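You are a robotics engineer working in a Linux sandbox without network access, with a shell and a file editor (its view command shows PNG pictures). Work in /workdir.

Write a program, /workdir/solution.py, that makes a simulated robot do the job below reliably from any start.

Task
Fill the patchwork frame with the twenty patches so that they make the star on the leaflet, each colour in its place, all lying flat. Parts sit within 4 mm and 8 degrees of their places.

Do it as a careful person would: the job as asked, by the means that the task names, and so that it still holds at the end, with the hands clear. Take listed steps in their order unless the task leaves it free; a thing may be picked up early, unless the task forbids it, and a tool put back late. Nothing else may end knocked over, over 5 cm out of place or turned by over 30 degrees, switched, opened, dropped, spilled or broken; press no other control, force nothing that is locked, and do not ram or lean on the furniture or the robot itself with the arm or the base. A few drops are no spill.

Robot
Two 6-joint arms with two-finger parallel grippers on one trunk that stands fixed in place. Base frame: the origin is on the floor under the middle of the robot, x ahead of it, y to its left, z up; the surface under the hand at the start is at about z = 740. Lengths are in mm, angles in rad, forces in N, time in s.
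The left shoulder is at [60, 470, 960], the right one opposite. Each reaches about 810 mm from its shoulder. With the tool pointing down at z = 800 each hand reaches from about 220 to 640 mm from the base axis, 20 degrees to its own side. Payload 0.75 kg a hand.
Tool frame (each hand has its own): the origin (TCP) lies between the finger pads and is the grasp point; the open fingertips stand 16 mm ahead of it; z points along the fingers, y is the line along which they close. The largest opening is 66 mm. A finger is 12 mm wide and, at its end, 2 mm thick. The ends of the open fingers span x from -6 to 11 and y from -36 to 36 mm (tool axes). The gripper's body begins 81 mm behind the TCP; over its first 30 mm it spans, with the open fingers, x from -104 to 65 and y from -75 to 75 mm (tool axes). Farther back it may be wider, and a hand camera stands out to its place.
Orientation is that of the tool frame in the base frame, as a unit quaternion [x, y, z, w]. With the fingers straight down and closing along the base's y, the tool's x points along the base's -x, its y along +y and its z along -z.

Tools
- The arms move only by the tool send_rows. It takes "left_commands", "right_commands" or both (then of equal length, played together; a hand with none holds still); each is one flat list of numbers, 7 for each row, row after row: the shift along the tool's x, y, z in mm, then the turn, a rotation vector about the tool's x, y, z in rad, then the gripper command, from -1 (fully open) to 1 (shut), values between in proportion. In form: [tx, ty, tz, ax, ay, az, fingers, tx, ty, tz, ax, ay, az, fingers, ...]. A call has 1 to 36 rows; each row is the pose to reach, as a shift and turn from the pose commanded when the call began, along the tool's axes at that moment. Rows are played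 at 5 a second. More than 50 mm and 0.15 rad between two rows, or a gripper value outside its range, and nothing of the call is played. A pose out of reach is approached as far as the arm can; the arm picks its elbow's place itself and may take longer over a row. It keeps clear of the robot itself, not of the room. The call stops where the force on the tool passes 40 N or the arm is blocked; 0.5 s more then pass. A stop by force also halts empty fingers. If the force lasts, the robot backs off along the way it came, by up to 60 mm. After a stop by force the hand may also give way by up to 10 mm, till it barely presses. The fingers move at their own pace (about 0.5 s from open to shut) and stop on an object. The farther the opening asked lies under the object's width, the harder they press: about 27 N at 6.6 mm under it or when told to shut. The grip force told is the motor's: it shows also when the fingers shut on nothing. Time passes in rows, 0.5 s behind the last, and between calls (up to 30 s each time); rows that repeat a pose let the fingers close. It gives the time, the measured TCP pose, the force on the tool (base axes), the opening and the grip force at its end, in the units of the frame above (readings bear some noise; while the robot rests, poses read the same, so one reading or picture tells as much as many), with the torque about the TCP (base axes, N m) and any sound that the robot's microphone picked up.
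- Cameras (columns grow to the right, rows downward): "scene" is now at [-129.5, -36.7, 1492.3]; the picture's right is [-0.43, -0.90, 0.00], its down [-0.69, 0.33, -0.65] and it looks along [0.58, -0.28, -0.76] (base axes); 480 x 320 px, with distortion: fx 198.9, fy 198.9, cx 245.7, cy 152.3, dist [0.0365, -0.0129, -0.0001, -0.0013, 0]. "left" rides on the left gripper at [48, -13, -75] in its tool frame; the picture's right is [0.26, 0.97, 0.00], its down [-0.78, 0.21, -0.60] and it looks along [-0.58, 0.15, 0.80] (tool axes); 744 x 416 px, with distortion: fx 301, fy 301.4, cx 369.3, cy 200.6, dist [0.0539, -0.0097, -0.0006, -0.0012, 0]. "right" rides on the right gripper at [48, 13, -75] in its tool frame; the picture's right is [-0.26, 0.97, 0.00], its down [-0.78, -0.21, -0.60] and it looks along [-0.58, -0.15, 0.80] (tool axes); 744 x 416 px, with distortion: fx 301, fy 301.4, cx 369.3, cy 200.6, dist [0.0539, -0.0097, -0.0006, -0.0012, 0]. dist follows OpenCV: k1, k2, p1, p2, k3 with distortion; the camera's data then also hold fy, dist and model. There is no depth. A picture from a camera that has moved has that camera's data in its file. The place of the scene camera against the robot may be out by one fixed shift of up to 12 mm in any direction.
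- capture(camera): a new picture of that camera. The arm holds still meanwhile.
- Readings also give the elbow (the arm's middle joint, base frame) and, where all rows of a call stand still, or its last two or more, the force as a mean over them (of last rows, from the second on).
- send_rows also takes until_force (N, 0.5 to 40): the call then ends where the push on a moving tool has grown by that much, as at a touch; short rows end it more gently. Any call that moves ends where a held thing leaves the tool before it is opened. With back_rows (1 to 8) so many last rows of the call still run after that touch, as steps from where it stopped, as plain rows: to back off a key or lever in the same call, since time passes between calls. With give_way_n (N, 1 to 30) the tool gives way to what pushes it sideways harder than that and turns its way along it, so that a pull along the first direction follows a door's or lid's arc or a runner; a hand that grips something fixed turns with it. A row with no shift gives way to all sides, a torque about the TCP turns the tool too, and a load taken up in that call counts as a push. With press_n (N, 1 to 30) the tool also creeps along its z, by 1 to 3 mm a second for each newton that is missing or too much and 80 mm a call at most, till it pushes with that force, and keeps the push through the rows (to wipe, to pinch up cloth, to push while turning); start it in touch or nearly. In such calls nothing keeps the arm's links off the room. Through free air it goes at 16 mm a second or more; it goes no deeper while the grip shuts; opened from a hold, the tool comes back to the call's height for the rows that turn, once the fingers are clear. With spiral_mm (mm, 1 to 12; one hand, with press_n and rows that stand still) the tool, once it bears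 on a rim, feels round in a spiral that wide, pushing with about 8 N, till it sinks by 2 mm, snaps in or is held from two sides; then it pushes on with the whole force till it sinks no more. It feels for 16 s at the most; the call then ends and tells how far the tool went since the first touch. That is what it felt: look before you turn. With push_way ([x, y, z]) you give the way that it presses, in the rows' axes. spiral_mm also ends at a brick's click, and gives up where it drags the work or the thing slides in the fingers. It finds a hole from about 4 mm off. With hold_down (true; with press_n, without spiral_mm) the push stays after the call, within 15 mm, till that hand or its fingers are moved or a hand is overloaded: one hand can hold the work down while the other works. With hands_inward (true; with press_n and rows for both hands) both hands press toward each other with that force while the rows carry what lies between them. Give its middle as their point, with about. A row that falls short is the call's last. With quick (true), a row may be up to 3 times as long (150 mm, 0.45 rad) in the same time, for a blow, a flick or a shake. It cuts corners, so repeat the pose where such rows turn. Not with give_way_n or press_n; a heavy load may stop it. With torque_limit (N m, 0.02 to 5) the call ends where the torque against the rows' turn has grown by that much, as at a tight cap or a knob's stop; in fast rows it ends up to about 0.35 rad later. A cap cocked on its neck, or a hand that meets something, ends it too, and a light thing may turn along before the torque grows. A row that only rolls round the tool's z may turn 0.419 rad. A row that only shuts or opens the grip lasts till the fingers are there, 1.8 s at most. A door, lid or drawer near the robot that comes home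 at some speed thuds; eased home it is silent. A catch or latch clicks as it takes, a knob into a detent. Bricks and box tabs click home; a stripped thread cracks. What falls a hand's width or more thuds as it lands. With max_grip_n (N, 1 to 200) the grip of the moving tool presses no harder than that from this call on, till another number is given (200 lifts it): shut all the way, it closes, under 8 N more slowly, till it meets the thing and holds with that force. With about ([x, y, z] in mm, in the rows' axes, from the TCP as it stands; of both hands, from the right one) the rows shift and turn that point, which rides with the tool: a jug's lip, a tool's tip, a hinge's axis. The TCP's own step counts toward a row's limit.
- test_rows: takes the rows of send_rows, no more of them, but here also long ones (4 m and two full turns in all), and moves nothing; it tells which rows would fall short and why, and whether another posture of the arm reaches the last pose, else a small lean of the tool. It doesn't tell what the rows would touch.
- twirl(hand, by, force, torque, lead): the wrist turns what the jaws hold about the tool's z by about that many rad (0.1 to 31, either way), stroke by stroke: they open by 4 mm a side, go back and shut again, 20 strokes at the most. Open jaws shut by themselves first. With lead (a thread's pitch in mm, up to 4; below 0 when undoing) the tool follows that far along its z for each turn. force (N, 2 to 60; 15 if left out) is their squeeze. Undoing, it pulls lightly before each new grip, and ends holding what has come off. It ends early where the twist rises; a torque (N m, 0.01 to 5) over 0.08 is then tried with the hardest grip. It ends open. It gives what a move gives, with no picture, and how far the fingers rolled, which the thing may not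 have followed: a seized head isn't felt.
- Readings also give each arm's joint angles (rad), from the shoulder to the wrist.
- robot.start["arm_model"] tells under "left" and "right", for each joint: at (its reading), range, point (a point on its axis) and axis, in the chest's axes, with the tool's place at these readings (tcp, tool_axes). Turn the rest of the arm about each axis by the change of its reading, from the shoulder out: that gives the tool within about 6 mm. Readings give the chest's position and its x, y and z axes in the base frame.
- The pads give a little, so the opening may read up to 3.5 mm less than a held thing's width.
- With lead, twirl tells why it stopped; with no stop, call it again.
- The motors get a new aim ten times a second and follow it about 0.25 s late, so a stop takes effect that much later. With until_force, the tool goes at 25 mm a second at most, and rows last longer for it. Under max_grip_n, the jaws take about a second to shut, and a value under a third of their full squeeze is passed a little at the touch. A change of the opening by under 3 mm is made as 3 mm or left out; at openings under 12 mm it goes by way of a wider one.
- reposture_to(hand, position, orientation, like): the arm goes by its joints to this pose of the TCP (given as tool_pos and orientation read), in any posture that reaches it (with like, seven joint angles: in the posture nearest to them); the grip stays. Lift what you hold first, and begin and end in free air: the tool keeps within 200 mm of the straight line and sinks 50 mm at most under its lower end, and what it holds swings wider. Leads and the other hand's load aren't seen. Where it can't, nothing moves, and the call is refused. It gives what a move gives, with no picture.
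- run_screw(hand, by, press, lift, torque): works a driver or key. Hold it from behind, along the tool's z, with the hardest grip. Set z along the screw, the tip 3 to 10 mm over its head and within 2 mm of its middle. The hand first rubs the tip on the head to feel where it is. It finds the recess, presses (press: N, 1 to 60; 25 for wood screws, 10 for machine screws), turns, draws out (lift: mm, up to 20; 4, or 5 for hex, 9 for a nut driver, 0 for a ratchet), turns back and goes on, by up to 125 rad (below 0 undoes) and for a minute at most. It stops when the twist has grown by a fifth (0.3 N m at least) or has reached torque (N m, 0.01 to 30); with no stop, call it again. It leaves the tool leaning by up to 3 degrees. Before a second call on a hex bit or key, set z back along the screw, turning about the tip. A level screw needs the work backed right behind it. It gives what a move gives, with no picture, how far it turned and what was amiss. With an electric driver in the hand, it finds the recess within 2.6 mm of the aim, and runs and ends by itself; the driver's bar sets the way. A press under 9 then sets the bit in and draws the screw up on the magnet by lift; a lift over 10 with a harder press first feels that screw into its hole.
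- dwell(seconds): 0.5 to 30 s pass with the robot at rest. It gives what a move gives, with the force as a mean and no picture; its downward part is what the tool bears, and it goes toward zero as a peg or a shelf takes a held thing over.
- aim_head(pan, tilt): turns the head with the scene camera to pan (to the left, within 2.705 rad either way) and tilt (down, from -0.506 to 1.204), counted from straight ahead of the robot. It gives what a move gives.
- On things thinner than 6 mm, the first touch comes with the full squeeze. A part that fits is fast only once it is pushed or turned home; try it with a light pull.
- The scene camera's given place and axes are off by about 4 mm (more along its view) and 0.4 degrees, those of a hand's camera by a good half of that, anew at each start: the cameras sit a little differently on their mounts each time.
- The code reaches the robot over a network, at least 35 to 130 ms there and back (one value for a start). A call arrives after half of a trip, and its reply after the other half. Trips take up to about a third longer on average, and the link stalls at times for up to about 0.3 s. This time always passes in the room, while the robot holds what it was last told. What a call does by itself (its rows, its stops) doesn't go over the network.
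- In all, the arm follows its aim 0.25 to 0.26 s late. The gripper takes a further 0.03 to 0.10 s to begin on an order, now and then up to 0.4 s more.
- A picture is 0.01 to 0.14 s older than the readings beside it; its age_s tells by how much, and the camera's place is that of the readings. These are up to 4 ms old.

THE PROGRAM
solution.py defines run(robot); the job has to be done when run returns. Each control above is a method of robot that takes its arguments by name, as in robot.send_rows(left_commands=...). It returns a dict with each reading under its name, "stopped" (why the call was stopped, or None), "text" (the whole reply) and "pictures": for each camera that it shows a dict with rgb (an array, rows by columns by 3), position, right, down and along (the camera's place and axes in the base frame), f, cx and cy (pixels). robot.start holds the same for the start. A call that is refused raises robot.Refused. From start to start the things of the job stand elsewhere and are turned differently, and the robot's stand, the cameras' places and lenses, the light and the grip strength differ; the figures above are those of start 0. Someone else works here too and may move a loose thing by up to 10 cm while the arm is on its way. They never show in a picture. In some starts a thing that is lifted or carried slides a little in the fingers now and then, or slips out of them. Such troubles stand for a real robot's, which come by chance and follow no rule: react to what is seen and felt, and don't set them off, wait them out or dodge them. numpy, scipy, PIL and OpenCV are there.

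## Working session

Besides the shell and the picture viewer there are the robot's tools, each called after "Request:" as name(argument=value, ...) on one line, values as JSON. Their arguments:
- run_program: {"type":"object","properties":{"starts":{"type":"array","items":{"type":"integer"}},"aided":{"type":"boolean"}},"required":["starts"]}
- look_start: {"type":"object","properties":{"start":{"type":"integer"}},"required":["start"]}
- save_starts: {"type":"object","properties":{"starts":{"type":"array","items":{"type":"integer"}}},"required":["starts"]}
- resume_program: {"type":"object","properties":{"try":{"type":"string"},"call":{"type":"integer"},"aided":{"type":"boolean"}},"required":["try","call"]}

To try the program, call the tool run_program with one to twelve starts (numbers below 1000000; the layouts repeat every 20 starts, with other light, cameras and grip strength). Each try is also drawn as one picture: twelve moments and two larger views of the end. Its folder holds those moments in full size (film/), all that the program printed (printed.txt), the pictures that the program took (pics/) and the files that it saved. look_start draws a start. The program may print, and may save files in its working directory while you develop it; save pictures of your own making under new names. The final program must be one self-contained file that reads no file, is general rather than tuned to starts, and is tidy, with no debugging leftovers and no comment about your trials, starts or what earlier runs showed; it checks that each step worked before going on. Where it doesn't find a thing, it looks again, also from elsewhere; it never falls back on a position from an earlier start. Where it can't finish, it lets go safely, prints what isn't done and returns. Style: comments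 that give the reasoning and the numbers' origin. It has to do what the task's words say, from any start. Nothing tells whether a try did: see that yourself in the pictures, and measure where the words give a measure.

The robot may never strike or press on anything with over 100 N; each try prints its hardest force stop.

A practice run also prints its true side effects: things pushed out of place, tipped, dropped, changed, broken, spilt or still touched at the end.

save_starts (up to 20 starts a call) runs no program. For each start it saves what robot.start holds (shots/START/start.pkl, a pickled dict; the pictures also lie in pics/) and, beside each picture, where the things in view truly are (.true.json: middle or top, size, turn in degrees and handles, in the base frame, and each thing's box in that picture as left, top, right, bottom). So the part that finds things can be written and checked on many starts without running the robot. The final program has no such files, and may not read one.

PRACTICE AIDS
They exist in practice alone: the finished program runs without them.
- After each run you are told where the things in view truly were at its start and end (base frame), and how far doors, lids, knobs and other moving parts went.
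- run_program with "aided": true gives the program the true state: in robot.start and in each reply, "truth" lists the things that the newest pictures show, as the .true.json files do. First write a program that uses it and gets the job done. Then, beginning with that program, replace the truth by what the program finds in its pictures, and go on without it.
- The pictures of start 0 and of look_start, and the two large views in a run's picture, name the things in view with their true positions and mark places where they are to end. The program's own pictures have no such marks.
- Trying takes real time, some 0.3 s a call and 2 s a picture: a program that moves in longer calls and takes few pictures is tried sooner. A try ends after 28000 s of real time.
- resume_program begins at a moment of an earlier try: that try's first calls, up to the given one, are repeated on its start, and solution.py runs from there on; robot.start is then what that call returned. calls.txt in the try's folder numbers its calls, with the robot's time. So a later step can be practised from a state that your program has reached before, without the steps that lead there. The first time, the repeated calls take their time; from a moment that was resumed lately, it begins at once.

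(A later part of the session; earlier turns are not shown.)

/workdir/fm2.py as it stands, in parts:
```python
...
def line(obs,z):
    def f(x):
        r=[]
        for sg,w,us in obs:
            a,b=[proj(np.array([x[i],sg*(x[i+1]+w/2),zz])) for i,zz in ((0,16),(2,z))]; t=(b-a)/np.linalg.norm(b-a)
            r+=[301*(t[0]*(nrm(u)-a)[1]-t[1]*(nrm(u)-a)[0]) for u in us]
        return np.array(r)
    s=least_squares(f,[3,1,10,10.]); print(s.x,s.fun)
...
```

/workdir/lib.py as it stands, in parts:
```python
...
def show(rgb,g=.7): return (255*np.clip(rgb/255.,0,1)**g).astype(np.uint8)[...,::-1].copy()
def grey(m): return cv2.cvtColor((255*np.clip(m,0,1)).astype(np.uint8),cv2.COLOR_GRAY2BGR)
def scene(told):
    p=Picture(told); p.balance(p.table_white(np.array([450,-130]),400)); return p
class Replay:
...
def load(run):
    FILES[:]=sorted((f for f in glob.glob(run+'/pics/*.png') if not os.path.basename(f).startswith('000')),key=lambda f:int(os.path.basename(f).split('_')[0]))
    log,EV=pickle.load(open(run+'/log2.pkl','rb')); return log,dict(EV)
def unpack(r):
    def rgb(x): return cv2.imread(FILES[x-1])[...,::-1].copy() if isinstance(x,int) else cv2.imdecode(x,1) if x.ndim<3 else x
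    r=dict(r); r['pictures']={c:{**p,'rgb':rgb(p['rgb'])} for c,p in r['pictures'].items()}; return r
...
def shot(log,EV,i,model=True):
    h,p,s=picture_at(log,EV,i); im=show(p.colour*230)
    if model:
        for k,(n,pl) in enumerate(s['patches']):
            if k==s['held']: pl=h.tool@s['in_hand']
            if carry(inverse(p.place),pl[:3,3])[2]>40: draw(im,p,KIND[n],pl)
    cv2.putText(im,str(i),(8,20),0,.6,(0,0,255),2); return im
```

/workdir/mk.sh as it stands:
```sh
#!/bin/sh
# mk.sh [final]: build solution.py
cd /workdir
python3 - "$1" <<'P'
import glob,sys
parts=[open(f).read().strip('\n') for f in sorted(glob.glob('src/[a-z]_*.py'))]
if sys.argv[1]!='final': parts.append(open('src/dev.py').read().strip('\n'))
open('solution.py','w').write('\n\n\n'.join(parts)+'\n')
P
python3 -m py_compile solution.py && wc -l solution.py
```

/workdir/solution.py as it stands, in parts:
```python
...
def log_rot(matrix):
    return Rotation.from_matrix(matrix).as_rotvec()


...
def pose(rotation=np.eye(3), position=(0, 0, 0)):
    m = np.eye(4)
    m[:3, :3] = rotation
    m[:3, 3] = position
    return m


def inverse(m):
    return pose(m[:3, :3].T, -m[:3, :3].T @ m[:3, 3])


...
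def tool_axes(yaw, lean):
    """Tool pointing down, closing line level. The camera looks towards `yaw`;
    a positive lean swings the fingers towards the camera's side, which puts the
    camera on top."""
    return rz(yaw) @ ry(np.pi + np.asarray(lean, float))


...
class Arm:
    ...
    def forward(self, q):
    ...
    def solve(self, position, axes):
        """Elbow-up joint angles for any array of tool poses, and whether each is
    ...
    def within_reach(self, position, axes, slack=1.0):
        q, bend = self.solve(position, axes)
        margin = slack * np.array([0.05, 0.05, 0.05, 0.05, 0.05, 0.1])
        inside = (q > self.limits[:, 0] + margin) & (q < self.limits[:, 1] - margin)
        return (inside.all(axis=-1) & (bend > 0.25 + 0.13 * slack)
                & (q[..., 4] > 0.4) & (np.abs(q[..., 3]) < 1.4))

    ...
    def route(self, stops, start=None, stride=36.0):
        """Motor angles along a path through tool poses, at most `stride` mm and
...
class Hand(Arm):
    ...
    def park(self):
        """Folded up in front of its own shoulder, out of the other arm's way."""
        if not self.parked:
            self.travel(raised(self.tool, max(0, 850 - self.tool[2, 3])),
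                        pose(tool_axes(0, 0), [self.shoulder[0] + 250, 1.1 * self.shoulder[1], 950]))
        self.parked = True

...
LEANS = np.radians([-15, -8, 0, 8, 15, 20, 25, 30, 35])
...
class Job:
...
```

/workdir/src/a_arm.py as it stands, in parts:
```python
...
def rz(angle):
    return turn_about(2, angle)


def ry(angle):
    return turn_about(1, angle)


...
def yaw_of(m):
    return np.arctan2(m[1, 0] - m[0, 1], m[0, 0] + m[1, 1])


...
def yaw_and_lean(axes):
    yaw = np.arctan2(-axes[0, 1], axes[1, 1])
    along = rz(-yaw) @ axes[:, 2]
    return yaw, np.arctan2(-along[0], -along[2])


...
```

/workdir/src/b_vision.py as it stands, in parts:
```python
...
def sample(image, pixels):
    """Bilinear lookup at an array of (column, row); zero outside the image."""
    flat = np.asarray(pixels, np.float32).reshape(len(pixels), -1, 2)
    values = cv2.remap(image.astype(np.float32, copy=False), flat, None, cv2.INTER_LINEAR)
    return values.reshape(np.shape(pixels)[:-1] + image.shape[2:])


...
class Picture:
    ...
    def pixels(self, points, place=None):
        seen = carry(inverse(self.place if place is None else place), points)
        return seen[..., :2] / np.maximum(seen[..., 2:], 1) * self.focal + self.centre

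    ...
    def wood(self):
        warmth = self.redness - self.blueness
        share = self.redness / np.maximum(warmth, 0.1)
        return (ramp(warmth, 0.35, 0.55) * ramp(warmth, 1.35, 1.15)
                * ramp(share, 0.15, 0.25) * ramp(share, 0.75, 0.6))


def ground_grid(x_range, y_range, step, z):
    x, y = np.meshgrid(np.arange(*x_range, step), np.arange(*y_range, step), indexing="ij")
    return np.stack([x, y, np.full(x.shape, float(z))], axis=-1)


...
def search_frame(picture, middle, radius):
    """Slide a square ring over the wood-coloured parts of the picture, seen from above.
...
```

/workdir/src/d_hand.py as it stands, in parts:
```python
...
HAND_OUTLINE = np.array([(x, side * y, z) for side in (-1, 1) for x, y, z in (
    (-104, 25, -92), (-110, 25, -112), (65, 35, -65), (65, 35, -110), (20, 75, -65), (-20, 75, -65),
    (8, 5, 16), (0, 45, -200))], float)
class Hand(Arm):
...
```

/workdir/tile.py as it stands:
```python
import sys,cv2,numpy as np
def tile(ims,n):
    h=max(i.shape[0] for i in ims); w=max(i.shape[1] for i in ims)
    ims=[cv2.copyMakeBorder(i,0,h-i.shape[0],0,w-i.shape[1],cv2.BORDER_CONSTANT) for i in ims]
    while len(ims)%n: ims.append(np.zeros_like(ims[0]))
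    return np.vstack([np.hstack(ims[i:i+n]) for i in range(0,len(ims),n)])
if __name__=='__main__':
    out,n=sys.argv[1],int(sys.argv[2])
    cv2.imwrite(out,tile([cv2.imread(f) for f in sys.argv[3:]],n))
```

```bash
cd /workdir && awk '$1>=535' runs/015_start5/dev.txt | cut -c1-170 | tail -52; echo; awk '$1>=255 && $1<=290' runs/015_start14/dev.txt | cut -c1-170; export OMP_NUM_THREADS=1 OPENBLAS_NUM_THREADS=1; python3 - <<'E'
from lib import *
log,EV=load('runs/015_start14')
for i in range(276,286):
    n,kw,r=log[i]
    print(i,n,[k for k in kw],len(kw.get('right_commands',kw.get('left_commands',[])))//7,r.get('right_tool_pos'),r.get('right_joint angles'),r.get('left_tool_pos'),r.get('left_joint angles'),{k:v for k,v in r.items() if 'reach' in k})
print(log[280][2]['text'][:900])
log,EV=load('runs/015_start5')
ims=[shot(log,EV,i) for i in sorted(EV) if 590<i<=602][-3:]
sc=[i for i,l in enumerate(log) if l[0]=='capture' and l[1]['camera']=='scene']; print(sc)
ims.append(cv2.resize(show(unpack(log[sc[2]][2])['pictures']['scene']['rgb'],1),(624,416)))
ims[-1]=np.pad(ims[-1],((0,0),(0,120),(0,0)))
cv2.imwrite('v/a.png',tile(ims,2))
E
```

```text
 550  1095    frame 0.54/54 d[-0.6  0.1  0.2  0.  -0.  -1.1]
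 550  1095    refit yellow held True 1.00/43 d[ 0.  -0.1 -0.   0.  -0.1 -0. ]
 551  1097       nudge [-0.4  3.5  0.9] -> [-0.7 -0.7  2.4] -0.1 True
 552  1099       nudge [-0.7 -0.7  2.4] -> [0.3 0.2 2.3] 0.1 True
 553  1101       nudge [ 0.3  0.2 17.8] -> [-0.2 -0.2  1.2] -0.0
 554  1102       nudge [0.6 0.3 2.7] -> [-1.  -0.4  1.1] -0.1 False
 555  1104       nudge [-1.  -0.4  1.1] -> [ 0.7 -1.1  1.6] 0.0 True
 556  1105       nudge [ 0.7 -1.1  1.6] -> [-0.8  0.1 -0.2] 0.1 False
 557  1106       nudge [-0.8  0.1 -0.2] -> [ 0.5 -0.5  0. ] 0.1 True
 558  1108       nudge [ 0.5 -0.5  0. ] -> [-0.4  0.9 -0.8] -0.0 True
 559  1109       nudge [-0.4  0.9 -0.8] -> [ 0.8  0.1 -1.1] 0.0 True
 562  1113    frame 0.48/64 d[-0.1  0.4  0.2  0.  -0.  -0.2]
 562  1113    refit yellow  True 0.94/55 d[ 0.   0.1 -1.4  0.   0.1  0.2]
 562  1113    LAID off packed [ 0.7  0.3 -1.4] 0.3 deg
 562  1113 == MOVE left yellow [335.4 205.1 744.   21.6] -> cell 14 [405.4 -73.7 748.2 179.5] grip -45 lean 20 cost 1.8
 564  1120    refit yellow  False 0.03/4 d[-2.4  5.   0.  -0.   0.   0. ]
 564  1120 HUNT yellow [335.4 205.1] (50, 140)
 566  1124 hunt True
 566  1124 !! confirm Setback('a yellow patch is not where it was')
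 566  1124 RECOVER width 66.0
 569  1128 == MOVE left yellow [351.7 234.5 744.   20.3] -> cell 14 [405.4 -73.7 748.2 -90.5] grip -135 lean 20 cost 1.8
 572  1136    refit yellow  True 0.99/62 d[-2.  -2.2 -0.3  0.1 -0.   0.2]
 574  1139       nudge [ 0.4 -2.2  0.5] -> [-0.7  0.4  1. ] -0.0 True
 575  1141       nudge [-0.7  0.4 13. ] -> [ 0.2  1.  -0.9] -0.0 False
 576  1143    picked width 11.0 [-4.5  0.  28.9]
 578  1145    refit yellow held True 1.00/43 d[-0.3 -0.9  0.3  0.  -0.  -0.1]
 581  1152    frame 0.61/53 d[ 2.1 -0.  -0.5 -0.  -0.   0.2]
 581  1152    refit yellow held True 1.00/43 d[-0.1 -0.1 -0.  -0.1  0.  -0.2]
 582  1154       nudge [-3.9  2.9 -0.3] -> [-0.   0.3  1.4] -0.1 True
 583  1156       nudge [-0.   0.3 16.9] -> [-0.3  0.6  2.2] -0.2
 584  1158       nudge [-1.   1.9  3.7] -> [-0.4  0.9 -1.8] 0.0 False
 585  1159       nudge [-0.4  0.9 -1.8] -> [-1.4  2.3 -2.3] 0.0 False
 586  1160       nudge [-1.4  2.3 -2.3] -> [-0.3  0.8 -2.2] -0.1 False
 587  1162       nudge [-0.3  0.8 -2.2] -> [ 0.3  0.1 -2.3] -0.4 False
 588  1163       nudge [ 0.3  0.1 -2.3] -> [ 0.1  0.6 -2.6] -0.0 False
 589  1165       nudge [ 0.1  0.6 -2.6] -> [-0.7  1.4 -2.4] 0.1 False
 592  1168    frame 0.67/60 d[-0.3 -0.2 -0.7 -0.   0.  -0.1]
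 592  1168    refit yellow  True 0.96/56 d[ 0.2  0.  -1.5  0.1 -0.   0.2]
 592  1168    LAID off packed [-0.   3.5 -1.5] 0.1 deg
 592  1168 == MOVE right pink [ 399.9 -104.6  747.3  -87.4] -> cell 18 [ 398.9 -106.3  747.3  -90.4] grip -0 lean -0 cost 0.0
 596  1183    refit pink  True 0.80/66 d[-0.5 -1.1  0.1 -0.  -0.1  0. ]
 598  1187       nudge [-0.3  0.7 12.1] -> [ 1.2 -0.   1.4] 0.3 False
 599  1188       nudge [ 1.2 -0.   1.4] -> [-0.8 -1.2 -0.9] 0.2 False
 600  1190       nudge [-0.8 -1.2 -0.9] -> [-0.3  0.  -1. ] 0.0 True
 601  1191    picked width 11.0 [ 2.6  0.  28.6]
 602  1191 !! watch_frame FrameMoved()
 602  1191 RECOVER width 11.0
 607  1200       nudge [1.2 0.9 3.7] -> [-0.5  0.1  0.8] 0.0
 610  1204    refit pink  True 0.78/77 d[ 0.   0.2  0.1 -0.  -0.  -0.6]
 610  1204 FRAME AGAIN 0.30/9 d[ 1.3  1.1 -0.3  0.  -0.   0.1]
 618  1214 !! find_frame_again Impossible('the frame is not in sight')
 618  1214 END pics 137 real 824 cpu 68

 255   568       nudge [ 1.2  1.  11.2] -> [ 0.2 -0.7 -0.4] 0.3 False
 256   569    picked width 11.0 [ 1.9  0.  29.3]
 258   572    refit cream held True 1.00/39 d[ 0.3  1.  -0.2 -0.1 -0.2  0.2]
 261   580    frame 0.96/140 d[-0.  -0.2 -0.6 -0.  -0.   0. ]
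 261   580    refit cream held True 1.00/28 d[ 0.   0.   0.1 -0.  -0.2 -0.2]
 262   582       nudge [-0.5 -0.7  4.5] -> [0.7 0.8 0.1] 0.3 False
 263   583       nudge [0.7 0.8 0.1] -> [0.8 0.3 0.2] 0.0 True
 264   585       nudge [ 0.8  0.3 15.7] -> [-0.3 -0.9 -0.9] 0.0
 265   586       nudge [ 2.5 -0.8  0.6] -> [ 1.6  1.5 -0.5] 0.2 True
 266   588       nudge [ 1.6  1.5 -0.5] -> [ 0.1  0.1 -0.4] -0.2 True
 269   591    frame 0.99/157 d[ 0.1 -0.  -0.4 -0.  -0.  -0. ]
 269   591    refit cream  True 1.00/69 d[-0.  -0.   0.4  0.  -0.1 -0. ]
 269   591    LAID off packed [ 0.3 -0.5  0.5] 0.0 deg
 269   591 == MOVE left cream [633.6 110.3 740.   -5.5] -> spot [ 290. -120.  740.  -15.] grip 165 lean 30 cost 7.7
 273   605    refit cream  True 1.00/29 d[ 0.5 -0.4  0.7  0.   0.  -0.3]
 275   609       nudge [-0.7 -0.6 10.4] -> [ 0.1  0.3 -0.6] 0.0 False
 276   610    picked width 11.0 [-6.5  0.  28.8]
 278   612    refit cream held True 1.00/27 d[-1.1  0.   0.5 -0.1 -0.1  0.2]
 280   617 !! drive Stopped('out of reach')
 280   617 RECOVER width 11.0
 284   622 !! drive Stopped('out of reach')
 284   622 RECOVER width 11.0
 288   628 !! drive Stopped('out of reach')
 288   628 RECOVER width 11.0
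276 send_rows ['left_commands'] 3 [308.9, -517.6, 954.2] [-0.18, -0.281, 0.0, 2.231, -0.012, 1.19, -0.185] [623.8, 109.0, 768.7] [0.613, 1.079, 0.0, 0.864, -0.227, 0.702, -2.765] {}
277 send_rows ['left_commands'] 8 [309.0, -517.6, 954.2] [-0.18, -0.281, 0.0, 2.231, -0.012, 1.19, -0.185] [622.9, 109.4, 806.7] [0.613, 1.014, 0.0, 0.857, -0.208, 0.78, -2.787] {}
278 capture ['camera'] 0 None None None None {}
279 send_rows ['left_commands'] 16 [309.0, -517.6, 954.2] [-0.18, -0.281, 0.0, 2.231, -0.012, 1.19, -0.185] [279.6, -119.8, 813.3] [1.335, 0.925, 0.0, 1.016, -0.517, 0.881, -2.072] {}
280 send_rows ['left_commands'] 8 [309.0, -517.6, 954.2] [-0.18, -0.281, 0.0, 2.231, -0.012, 1.19, -0.185] [279.6, -119.1, 802.2] [1.335, 0.941, 0.0, 1.025, -0.524, 0.862, -2.063] {'left hand out of reach, approached as far as the arm can': "row 2 (row 2: the arm would meet the robot's body; short by 11.0 mm and 0.0 rad)"}
281 send_rows ['left_commands'] 3 [309.0, -517.6, 954.2] [-0.18, -0.281, 0.0, 2.231, -0.012, 1.19, -0.185] [279.6, -119.0, 802.0] [1.335, 0.941, 0.0, 1.025, -0.524, 0.862, -2.063] {}
282 send_rows ['left_commands'] 5 [308.9, -517.4, 954.1] [-0.18, -0.281, 0.0, 2.231, -0.012, 1.19, -0.185] [278.9, -117.0, 803.1] [1.335, 0.935, 0.0, 1.03, -0.52, 0.869, -2.07] {}
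283 send_rows ['left_commands'] 5 [308.9, -517.4, 954.0] [-0.18, -0.281, 0.0, 2.231, -0.012, 1.19, -0.185] [279.7, -118.2, 812.3] [1.335, 0.92, 0.0, 1.03, -0.518, 0.874, -2.066] {}
284 send_rows ['left_commands'] 8 [308.9, -517.4, 954.0] [-0.18, -0.281, 0.0, 2.231, -0.012, 1.19, -0.185] [279.8, -116.8, 802.2] [1.335, 0.937, 0.0, 1.033, -0.527, 0.864, -2.053] {'left hand out of reach, approached as far as the arm can': "row 1 (row 1: the arm would meet the robot's body; short by 3.0 mm and 0.0 rad)"}
285 send_rows ['left_commands'] 3 [308.9, -517.5, 954.0] [-0.18, -0.281, 0.0, 2.231, -0.012, 1.19, -0.185] [279.8, -116.7, 802.1] [1.335, 0.937, 0.0, 1.031, -0.527, 0.866, -2.053] {}
time: 617.0
left_tool_pos: [279.6, -119.1, 802.2]
left_orientation: [0.929, -0.257, 0.26, 0.063]
left_force: [-1.1, 1.2, 1.8]
left_torque: [-0.02, 0.08, -0.04]
left_width: 11.0
left_grasp_force: 32.9
left_joint angles: [1.335, 0.941, 0.0, 1.025, -0.524, 0.862, -2.063]
left_elbow: [124.8, 199.9, 1088.9]
left hand out of reach, approached as far as the arm can: row 2 (row 2: the arm would meet the robot's body; short by 11.0 mm and 0.0 rad)
right_tool_pos: [309.0, -517.6, 954.2]
right_orientation: [-0.004, 1.0, -0.005, 0.001]
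right_force: [-0.9, 0.4, 0.1]
right_torque: [0.0, -0.02, 0.03]
right_width: 23.0
right_grasp_force: 0.0
right_joint angles: [-0.18, -0.281, 0.0, 2.231, -0.012, 1.19, -0.185]
right_elbow: [34.1, -464.9, 1265.2]
left joints allow a turn about the tool's z of: [0.873, -5.061]
chest position: [0.0, -0.0, 960.0]
chest axes: [[1.0, 0.0, 0.0], [0.0, 1.0, 0.0], [0.0, 0.0, 1.0
[3, 42, 612, 614, 616, 618]
```

View /workdir/v/a.png

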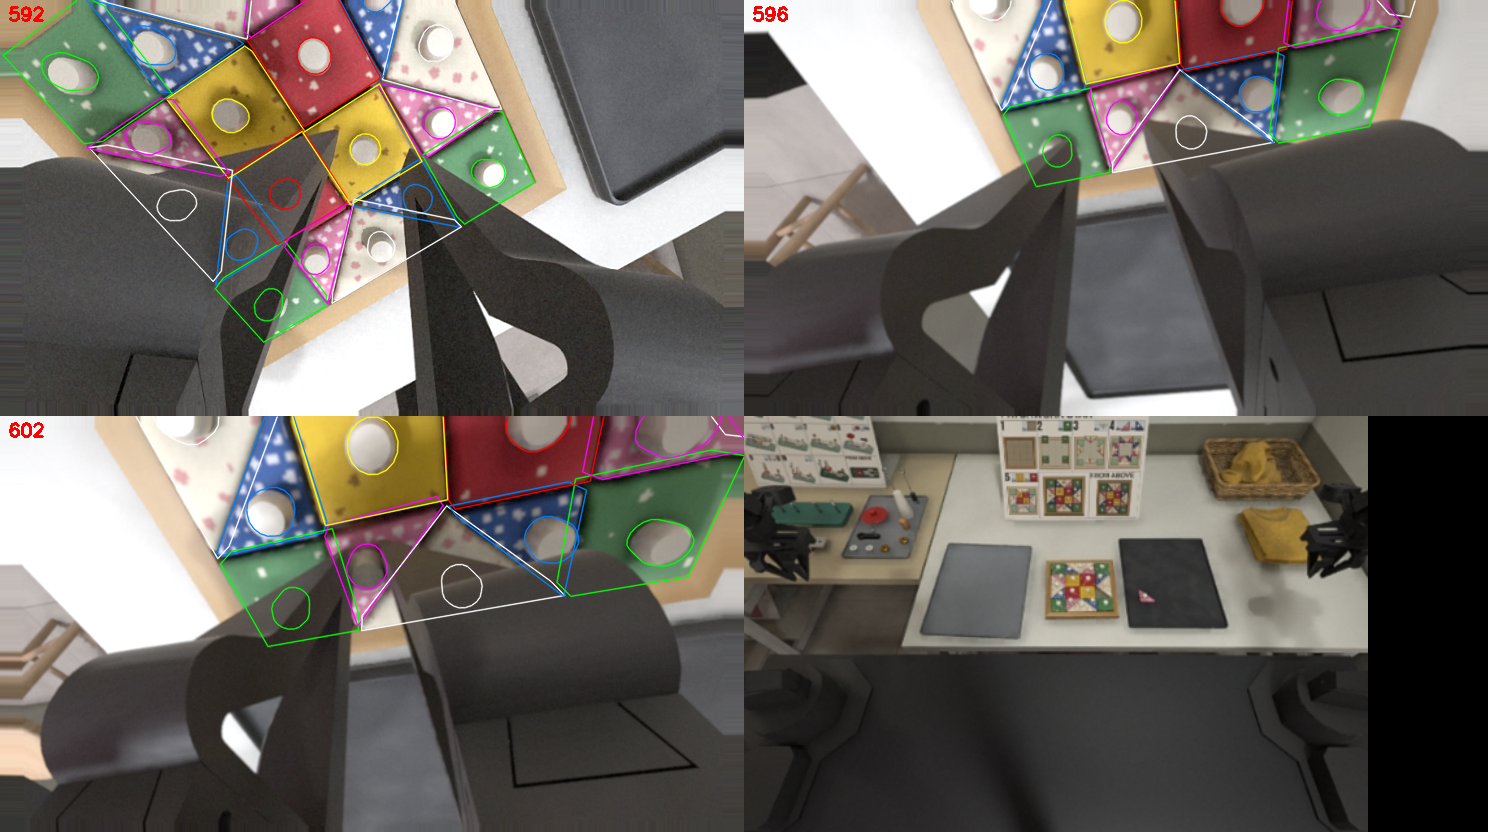

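```bash
cd /workdir && cat > probe_body.py <<'E'

import pickle
def run(robot):
    job=Job(robot); out=[]; rng=np.random.default_rng(1)
    for h in job.hands: h.park()
    for h in job.hands:
        n=0
        while n<260:
            y,z,yaw,lean=rng.uniform(-330,330),rng.choice([768,790,820,860,900]),rng.uniform(-np.pi,np.pi),rng.choice(LEANS)
            xs=np.arange(420,150,-10.); pos=np.c_[xs,0*xs+y,0*xs+z]; ax=np.tile(tool_axes(yaw,lean),(len(xs),1,1))
            ok=h.within_reach(pos,ax); idx=np.flatnonzero(ok)
            if len(idx)<8 or (np.diff(idx)>1).any(): continue
            q=h.solve(pos[idx],ax[idx])[0]
            lead=h.route([pose(ax[0],pos[idx[0]])]); lead=lead[np.linspace(0,len(lead)-1,8).astype(int)][1:]
            o=inverse(h.forward(h.commanded)); rows=[]
            for m in h.forward(np.vstack([lead,q])):
                s=o@m; rows+=[*s[:3,3],*log_rot(s[:3,:3]),-1]
            try: r=robot.test_rows(**{h.side+'_commands':[float(v) for v in rows]})
            except robot.Refused as e: r={'text':'REFUSED '+str(e)}
            if n<3: print(r['text'][:600])
            out.append((h.side,len(lead),q,h.forward(q),r['text'])); n+=1
    pickle.dump(out,open('probe.pkl','wb'))
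E
./mk.sh final && cat probe_body.py >> solution.py
```

```text
1859 solution.py
```

Request:
run_program(starts=[14], aided=true)

```text
start 14: the program ran to its end; ended at 38 s after 522 calls; force stops 0; side effects: none; picture: runs/016_start14/film.png
truly, at the start (base frame, mm): patchwork frame middle [446.0, -196.0, 748.0], turned -84.0 degrees; square patch middle [503.0, -369.0, 755.0], turned -177.0 degrees; large triangle patch middle [586.0, -540.0, 755.0], turned 40.0 degrees; small triangle patch middle [359.0, -450.0, 755.0], turned -82.0 degrees; small triangle patch middle [342.0, 139.0, 755.0], turned -174.0 degrees; square patch middle [355.0, -372.0, 755.0], turned 180.0 degrees; square patch middle [492.0, 141.0, 755.0], turned 90.0 degrees; large triangle patch middle [576.0, -409.0, 755.0], turned -121.0 degrees; small triangle patch middle [342.0, 67.0, 755.0], turned 91.0 degrees; small triangle patch middle [434.0, -521.0, 755.0], turned -2.0 degrees; square patch middle [418.0, -11.0, 755.0], turned 174.0 degrees; square patch middle [418.0, 141.0, 755.0], turned -87.0 degrees; large triangle patch middle [630.0, 111.0, 751.0], turned -96.0 degrees; small triangle patch middle [427.0, -373.0, 755.0], turned -173.0 degrees; small triangle patch middle [508.0, -519.0, 755.0], turned 7.0 degrees; square patch middle [339.0, -508.0, 755.0], turned -72.0 degrees
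truly, at the end (base frame, mm): patchwork frame middle [446.0, -196.0, 748.0], turned -84.0 degrees; square patch middle [503.0, -369.0, 755.0], turned -177.0 degrees; large triangle patch middle [586.0, -540.0, 755.0], turned 40.0 degrees; small triangle patch middle [359.0, -450.0, 755.0], turned -82.0 degrees; small triangle patch middle [342.0, 139.0, 755.0], turned -174.0 degrees; square patch middle [355.0, -372.0, 755.0], turned 180.0 degrees; square patch middle [492.0, 141.0, 755.0], turned 90.0 degrees; large triangle patch middle [576.0, -409.0, 755.0], turned -121.0 degrees; small triangle patch middle [342.0, 67.0, 755.0], turned 91.0 degrees; small triangle patch middle [434.0, -521.0, 755.0], turned -2.0 degrees; square patch middle [418.0, -11.0, 755.0], turned 174.0 degrees; square patch middle [418.0, 141.0, 755.0], turned -87.0 degrees; large triangle patch middle [630.0, 111.0, 751.0], turned -96.0 degrees; small triangle patch middle [427.0, -373.0, 755.0], turned -173.0 degrees; small triangle patch middle [508.0, -519.0, 755.0], turned 7.0 degrees; square patch middle [339.0, -508.0, 755.0], turned -72.0 degrees
every row is in reach
right hand would fall short: row 28, 29, 30, 31, 32, 33, 34 (row 28: the arm would meet the robot's body; short by 4.0 mm and 0.0 rad; no clear posture reaches the last pose from here)
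every row is in reach
every row is in reach
left hand would fall short: row 23, 24, 25, 26, 27, 28, 29, 30, 31 (row 23: the arm would meet the robot's body; short by 7.0 mm and 0.0 rad; no clear posture reaches the last pose from here)
left hand would fall short: row 30, 31, 32, 33, 34 (row 30: the arm would meet the robot's body; short by 11.0 mm and 0.0 rad; no clear posture reaches the last pose from here)
```

```bash
cd /workdir && ./mk.sh >/dev/null; cat > t25.py <<'E'
from lib import *
import re,collections
D=pickle.load(open('runs/016_start14/probe.pkl','rb')); log,EV=load('runs/015_start14'); R=Replay(log[0][2]); H={s:Hand(R,s) for s in ('right','left')}
why=collections.Counter(); S=[]
for side,nl,q,T,text in D:
    m=re.search(r'\(row (\d+): ([^;]*);',text); why[m[2] if m else text[:30]]+=1
    if m and 'body' not in m[2]: continue
    first=int(m[1])-1-nl if m else len(q)
    for k in range(len(q)):
        if k<first or k==first: S.append((side,q[k],T[k],k>=first,k==first-1 and m is not None))
print(why)
def parts(side,q,T):
    h=H[side]; el=h.shoulder+rz(q[0])@ry(q[1])@h.upper; wr=T[:3,3]-T[:3,2]*h.hand; return el,wr
bad=[s for s in S if s[3]]
print(len(S),len(bad),H['left'].hand,H['left'].fore)
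im=np.full((760,1400,3),255,np.uint8)
for side,q,T,b,_ in S:
    el,wr=parts(side,q,T); sg=1 if side=='left' else -1; c=(0,0,255) if b else (0,160,0)
    for ox,p in ((350,wr),(1050,T[:3,3])): cv2.circle(im,(int(ox+sg*p[1]),int(750-1.5*p[0])),3 if b else 1,c,-1)
for x in range(0,500,50): cv2.line(im,(0,int(750-1.5*x)),(1400,int(750-1.5*x)),(200,200,200)); cv2.putText(im,str(x),(0,int(750-1.5*x)),0,.5,(0,0,0))
cv2.imwrite('v/a.png',im); pickle.dump(S,open('body.pkl','wb'))
E
export OMP_NUM_THREADS=1 OPENBLAS_NUM_THREADS=1; python3 t25.py
```

```text
Counter({"the arm would meet the robot's body": 254, 'every row is in reach': 192, 'joint 6 at its end (1 is at the shoulder)': 62, 'joint 2 at its end (1 is at the shoulder)': 11, 'the arm is stretched': 1})
9059 248 199.74829403777585 299.933424323905
```

View /workdir/v/a.png

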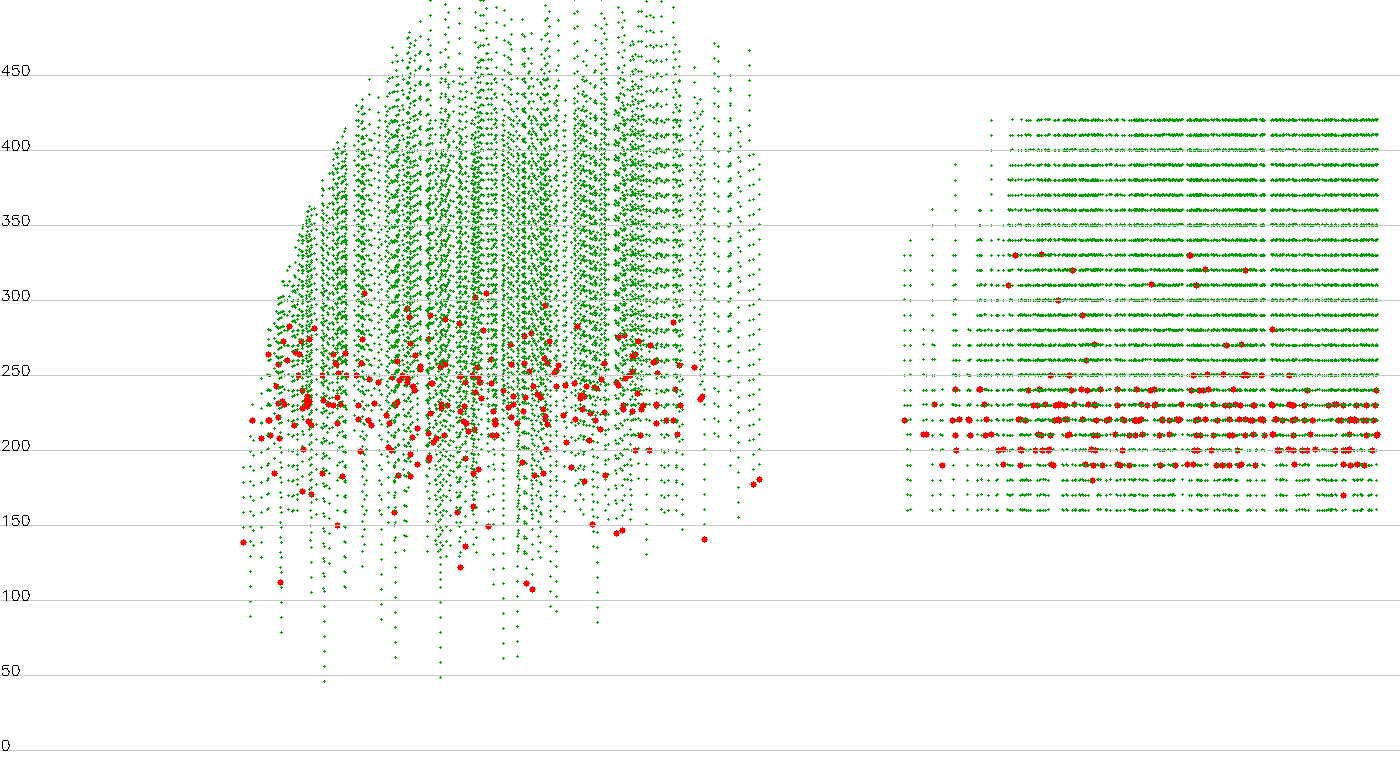

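```bash
cd /workdir && cat > t26.py <<'E'
from lib import *
import re
S=pickle.load(open('body.pkl','rb')); T=np.array([s[2] for s in S]); bad=np.array([s[3] for s in S])
P=T[:,None,:3,3]+HAND_OUTLINE@T[:,:3,:3].swapaxes(1,2)
for Z in (860,880,900,920,940,960,980,1000):
    x=np.where(P[...,2]<Z,P[...,0],1e3).min(1)
    print(Z,'bad pct',np.percentile(x[bad],[0,10,50,90,98,100]),'good below',[(int(((x<t)&~bad).sum())) for t in (150,175,200,225)])
x=np.where(P[...,2]<940,P[...,0],1e3).min(1)
for i in np.flatnonzero(bad)[np.argsort(-x[bad])[:8]]: print(S[i][0],x[i].round(),T[i,:3,3],np.degrees(yaw_and_lean(T[i,:3,:3])))
D=pickle.load(open('runs/016_start14/probe.pkl','rb'))
for side,nl,q,T,text in D[::4]:
    m=re.search(r'\(row (\d+): ([^;]*);',text)
    if m and 'body' not in m[2]: k=int(m[1])-1-nl; print(side,m[2][:8],k,q[max(k,0)],text[27:60])
print(Hand(Replay(load('runs/015_start14')[0][0][2]),'left').limits.T)
E
export OMP_NUM_THREADS=1 OPENBLAS_NUM_THREADS=1; python3 t26.py
```

```text
860 bad pct [ 63.66 145.99 169.1  212.1  223.43 229.51] good below [100, 429, 1038, 1773]
880 bad pct [ 60.63 134.44 160.62 187.6  214.09 220.06] good below [209, 643, 1372, 2167]
900 bad pct [ 48.16 115.03 154.18 171.68 176.25 184.09] good below [359, 1088, 2096, 3132]
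920 bad pct [ 48.16 110.99 152.95 167.35 174.65 178.52] good below [591, 1367, 2378, 3422]
940 bad pct [ 48.16 109.29 152.37 167.12 174.65 178.52] good below [797, 1589, 2597, 3639]
960 bad pct [ 48.16 108.92 152.37 167.12 174.65 178.52] good below [1030, 1823, 2840, 3874]
980 bad pct [ 48.16 108.92 152.37 167.12 174.65 178.52] good below [1270, 2079, 3087, 4122]
1000 bad pct [ 48.16 108.92 152.37 167.12 174.65 178.52] good below [1300, 2111, 3117, 4153]
right 179.0 [330.     8.74 768.  ] [179.48  30.  ]
left 176.0 [330.   -34.44 768.  ] [-161.29   35.  ]
right 175.0 [ 210.   -119.88  768.  ] [-41.06  35.  ]
right 175.0 [260.   -36.39 768.  ] [113.08  20.  ]
left 175.0 [250.     0.21 768.  ] [-90.54  15.  ]
right 175.0 [ 250.  -173.9  768. ] [90.56 15.  ]
left 174.0 [250.   157.86 768.  ] [-90.82  30.  ]
right 174.0 [ 330.   -140.92  768.  ] [166.23  35.  ]
right joint 6  -2 [ 1.03  0.91  0.93  0.03  1.44 -2.95] : row 6, 7, 8, 9, 10, 11, 12, 13,
right joint 6  -1 [ 0.92  0.45  1.54 -0.39  0.86 -2.17] : row 7, 8, 9, 10, 11, 12, 13, 14
right joint 2  -1 [ 1.44  1.13  0.58 -0.5   1.23 -1.89] : row 7, 8, 9, 10, 11, 12, 13, 14
right joint 6  -2 [ 0.76  0.34  2.01 -0.07  0.53 -2.94] : row 6, 7, 8, 9, 10, 11, 12, 13,
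right joint 6  -2 [ 0.89  0.7   1.43  0.    1.01 -2.95] : row 6, 7, 8, 9, 10, 11, 12, 13,
right joint 2  -1 [ 1.19  1.16  0.66 -0.57  1.   -2.  ] : row 7, 14, 15, 16, 17, 18, 19, 
right joint 2  -2 [ 1.11  1.09  0.66 -0.1   0.88 -2.93] : row 6, 7, 8, 9, 10, 11, 12, 13,
right joint 6  -2 [ 0.98  0.33  2.14  0.    0.67 -2.95] : row 6, 7, 8, 9, 10, 11, 12, 13,
left joint 6  -2 [-0.96  0.41  2.12  0.05  0.48  2.93]  row 6, 7, 8, 9, 10, 11, 12, 13, 
left joint 6  -1 [-0.85  1.07  0.62 -0.16  1.66  2.5 ]  row 7, 8, 9, 10, 11, 12, 13, 14,
left joint 6  -2 [-1.13  0.49  1.88  0.93  0.4   1.75]  row 6, 7, 8, 9, 10, 11, 12, 13, 
left joint 6  -1 [-0.92  0.7   1.49  0.39  0.76  2.02]  row 7, 8, 9, 10, 11, 12, 13, 14,
left joint 6  -2 [-0.99  0.93  0.62 -0.06  1.71  2.67]  row 6, 7, 8, 9, 10, 11, 12, 13, 
left joint 6  -1 [-0.62  0.49  1.42 -0.06  1.36  2.7 ]  row 7, 8, 9, 10, 11, 12, 13, 14,
left joint 6  -2 [-1.26  1.16  0.6  -0.03  1.51  2.95]  row 6, 7, 8, 9, 10, 11, 12, 13, 
left joint 6  -1 [-0.53  0.14  1.98  0.17  0.8   2.56]  row 7, 8, 9, 10, 11, 12, 13, 14,
left joint 6  -3 [-1.34  1.02  0.84  0.12  0.68  2.94]  row 5, 6, 7, 8, 9, 10, 11, 12, 1
left joint 6  -2 [-0.92  0.63  1.49 -0.06  1.28  2.94]  row 6, 7, 8, 9, 10, 11, 12, 13, 
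left joint 2  -2 [-1.19  1.16  0.73  0.38  0.72  2.49]  row 6, 7, 8, 9, 10, 11, 12, 13, 
left joint 6  -2 [-0.86  1.13  0.62 -0.09  1.64  2.8 ]  row 6, 7, 8, 9, 10, 11, 12, 13, 
[[-3.05 -1.82  0.03 -3.05 -1.83 -3.05]
 [ 3.05  1.22  3.11  3.05  2.2   3.05]]
```

```bash
cd /workdir && cat > t27.py <<'E'
from lib import *
log,EV=load('runs/015_start5'); ims=[]
for i in (3,612,614,616):
    p=scene(unpack(log[i][2])['pictures']['scene']); f,sc=search_frame(p,np.array([450.,-100]),350); print(i,f[:2,3],np.degrees(yaw_of(f)),sc)
    g=ground_grid((200,700),(-330,170),2,752); px=p.pixels(g)
    ims.append(np.vstack([show(sample(p.rgb,px),1),grey(sample(p.wood(),px))]))
cv2.imwrite('v/a.png',np.hstack(ims))
E
export OMP_NUM_THREADS=1 OPENBLAS_NUM_THREADS=1; python3 t27.py
```

```text
3 [421. -48.] 0.0 0.52830166
612 [247. -48.] 0.0 0.15868844
614 [250. -48.] 0.0 0.16518223
616 [100. 249.] -45.0 5.967159e-09
```

View /workdir/v/a.png

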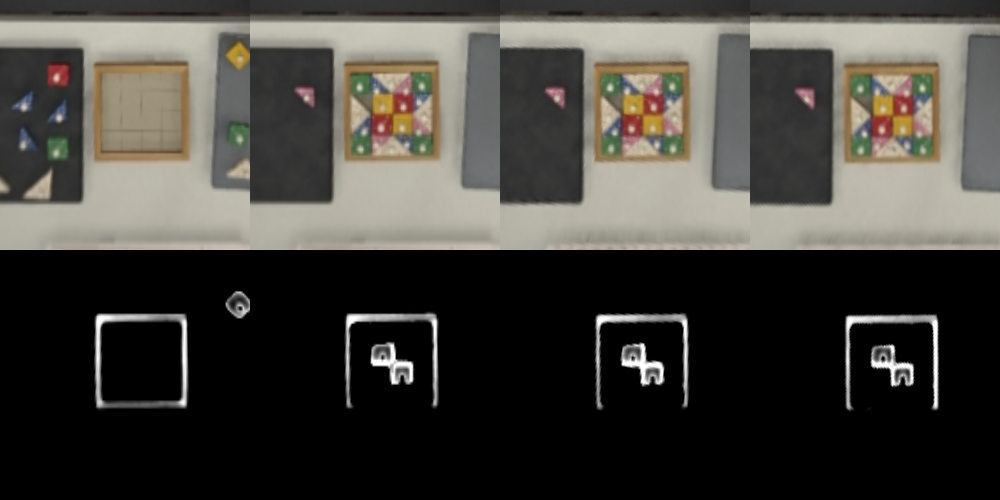

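```bash
cd /workdir && grep -B5 -A9 'slipped' runs/015_start12/dev.txt -h | cut -c1-150 | grep -v nudge; export OMP_NUM_THREADS=1 OPENBLAS_NUM_THREADS=1; python3 - <<'E'
from lib import *
log,EV=load('runs/015_start12')
idx=[i for i in sorted(EV) if 398<i<=413 or 500<i<=507]; print(idx)
cv2.imwrite('v/a.png',tile([shot(log,EV,i) for i in idx[:6]],2))
E
```

```text
 399   836    picked width 11.1 [ 5.1  0.  29.9]
 401   839    refit pink held True 0.93/31 d[ 0.2 -0.5  0.  -0.  -0.1  0.5]
 404   845    frame 0.93/167 d[ 0.1  0.1 -0.7 -0.1 -0.1 -0. ]
 404   845    refit pink held False 0.43/12 d[-2.8 -1.3 -0.3  0.1  0.  -2.9]
 404   845 !! watch_held Setback('the patch has slipped in the fingers')
 404   845 RECOVER width 11.1
 412   858    refit pink  False 0.39/17 d[ 7.5 -5.8 -0.1  0.   0.  -0.9]
 412   858 HUNT pink [ 310.5 -139.8] (50, 140)
 414   861 hunt True
 414   861 !! confirm Setback('a pink patch is not where it was')
 414   861 RECOVER width 65.7
 417   866 == MOVE right pink [ 310.1 -140.5  740.  -107. ] -> cell 18 [ 436.3 -147.7  747.4  -90.7] grip -150 lean -0 cost 0.1
 419   868    refit pink  True 0.95/74 d[-0.9  0.   0.5  0.   0.  -0.4]
--
 505  1024    picked width 10.9 [ 5.4  0.  30.7]
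 507  1026    refit pink held False 0.54/19 d[-0.3  0.2 -0.1  0.1  0.  -0.4]
 507  1026 !! watch_held Setback('the patch has slipped in the fingers')
 507  1026 RECOVER width 10.9
 515  1038    refit pink  True 0.94/67 d[-0.3  1.1  0.  -0.1 -0.1  0. ]
 515  1038 == MOVE right pink [331.1   0.4 740.  164.9] -> cell 3 [ 518.6 -124.9  747.9   -0.5] grip 165 lean 8 cost 0.2
 518  1047    refit pink  True 0.94/84 d[ 0.5 -0.   0.3 -0.  -0.   0.2]
 522  1054    picked width 11.1 [ 0.1  0.  30.4]
 524  1056    refit pink held True 0.92/35 d[-0.3  0.2  0.1  0.  -0.1  0.3]
[401, 404, 412, 507]
```

View /workdir/v/a.png

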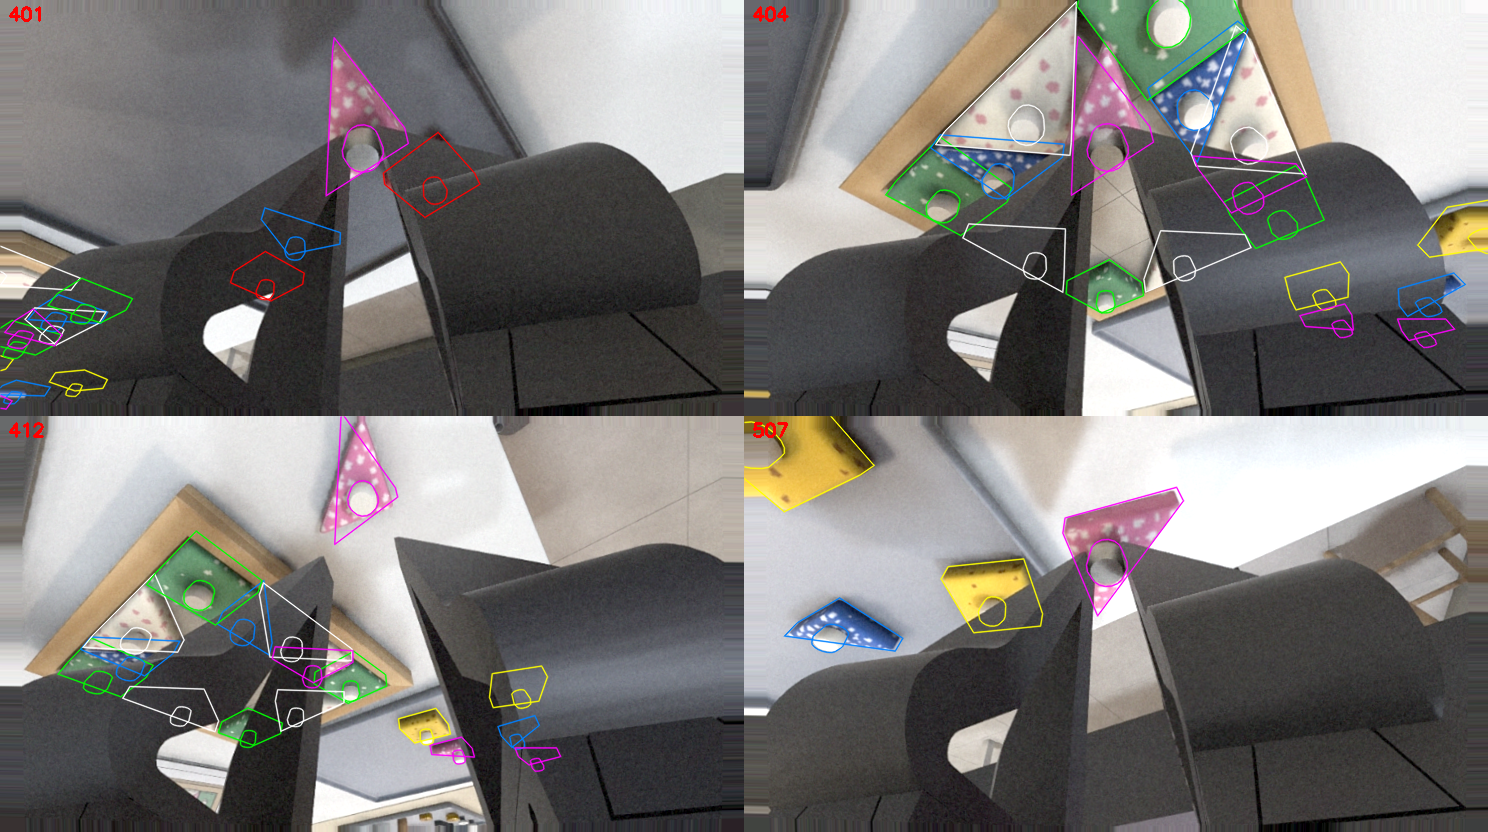

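```bash
cd /workdir && export OMP_NUM_THREADS=1 OPENBLAS_NUM_THREADS=1; cat runs/015_*/dev.txt | grep -E 'refit \w+ (held)? (True|False)' | awk '{k=$4" "($5=="held"?"held":"lying"); split($5=="held"?$7:$6,a,"/"); print k,a[1],a[2]}' | python3 -c "
import sys,collections,numpy as np
D=collections.defaultdict(list)
for l in sys.stdin:
    a=l.split(); D[a[0]+' '+a[1]].append((float(a[2]),int(a[3])))
for k,v in sorted(D.items()):
    v=np.array(v); print(k,len(v),'share',np.sort(v[:,0])[:7],np.percentile(v[:,0],10).round(2),'hits',np.sort(v[:,1])[:7])
"; python3 t8.py runs/015_start12 507 404 | cut -c1-200
```

```text
blue held 93 share [0.67 0.69 0.73 0.74 0.8  0.81 0.81] 0.84 hits [12. 15. 15. 16. 17. 18. 19.]
blue lying 167 share [0. 0. 0. 0. 0. 0. 0.] 0.85 hits [0. 0. 0. 0. 0. 0. 0.]
cream held 105 share [0.86 0.86 0.91 0.91 0.91 0.92 0.95] 0.97 hits [4. 4. 4. 4. 5. 6. 6.]
cream lying 176 share [0.   0.   0.   0.   0.   0.83 0.83] 0.92 hits [ 0.  0.  0.  0.  0. 12. 12.]
green held 109 share [0.8  0.85 0.87 0.88 0.9  0.91 0.92] 0.94 hits [31. 38. 38. 39. 40. 40. 40.]
green lying 199 share [0. 0. 0. 0. 0. 0. 0.] 0.89 hits [0. 0. 0. 0. 0. 0. 0.]
pink held 98 share [0.43 0.54 0.68 0.71 0.76 0.79 0.82] 0.83 hits [12. 13. 15. 15. 15. 18. 18.]
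pink lying 179 share [0.   0.   0.   0.   0.39 0.74 0.78] 0.83 hits [0. 0. 0. 0. 5. 6. 6.]
red held 46 share [0.75 0.76 0.8  0.8  0.81 0.81 0.83] 0.81 hits [35. 36. 37. 38. 38. 39. 40.]
red lying 78 share [0.67 0.74 0.79 0.81 0.81 0.82 0.82] 0.83 hits [ 4.  6. 22. 42. 45. 45. 49.]
yellow held 48 share [0.78 0.87 0.9  0.91 0.91 0.92 0.94] 0.92 hits [27. 28. 38. 39. 39. 40. 40.]
yellow lying 84 share [0.   0.03 0.82 0.82 0.85 0.86 0.87] 0.89 hits [ 0.  4.  6. 12. 34. 36. 39.]
507 pink True 0.52/18 [-0.26  0.16 -0.2   0.04 -0.04 -0.41]
    looked 9.399999999999995 found 32 hits 14 [-0.1 -0.1  0.8  0.2 -0.4 -2.6 -2.4 -2.4 -2.2  0.9  0. ]
    looked 18.0 found 4 hits 3 [0.2 0.1]
404 pink True 0.33/13 [-1.17  0.37  0.09 -0.02 -0.02 -2.86]
    looked 4.48 found 14 hits 6 [-1.6  2.6 -0.4  1.3  1.4]
    looked 18.0 found 6 hits 2 [ 7.  -4.1]
```

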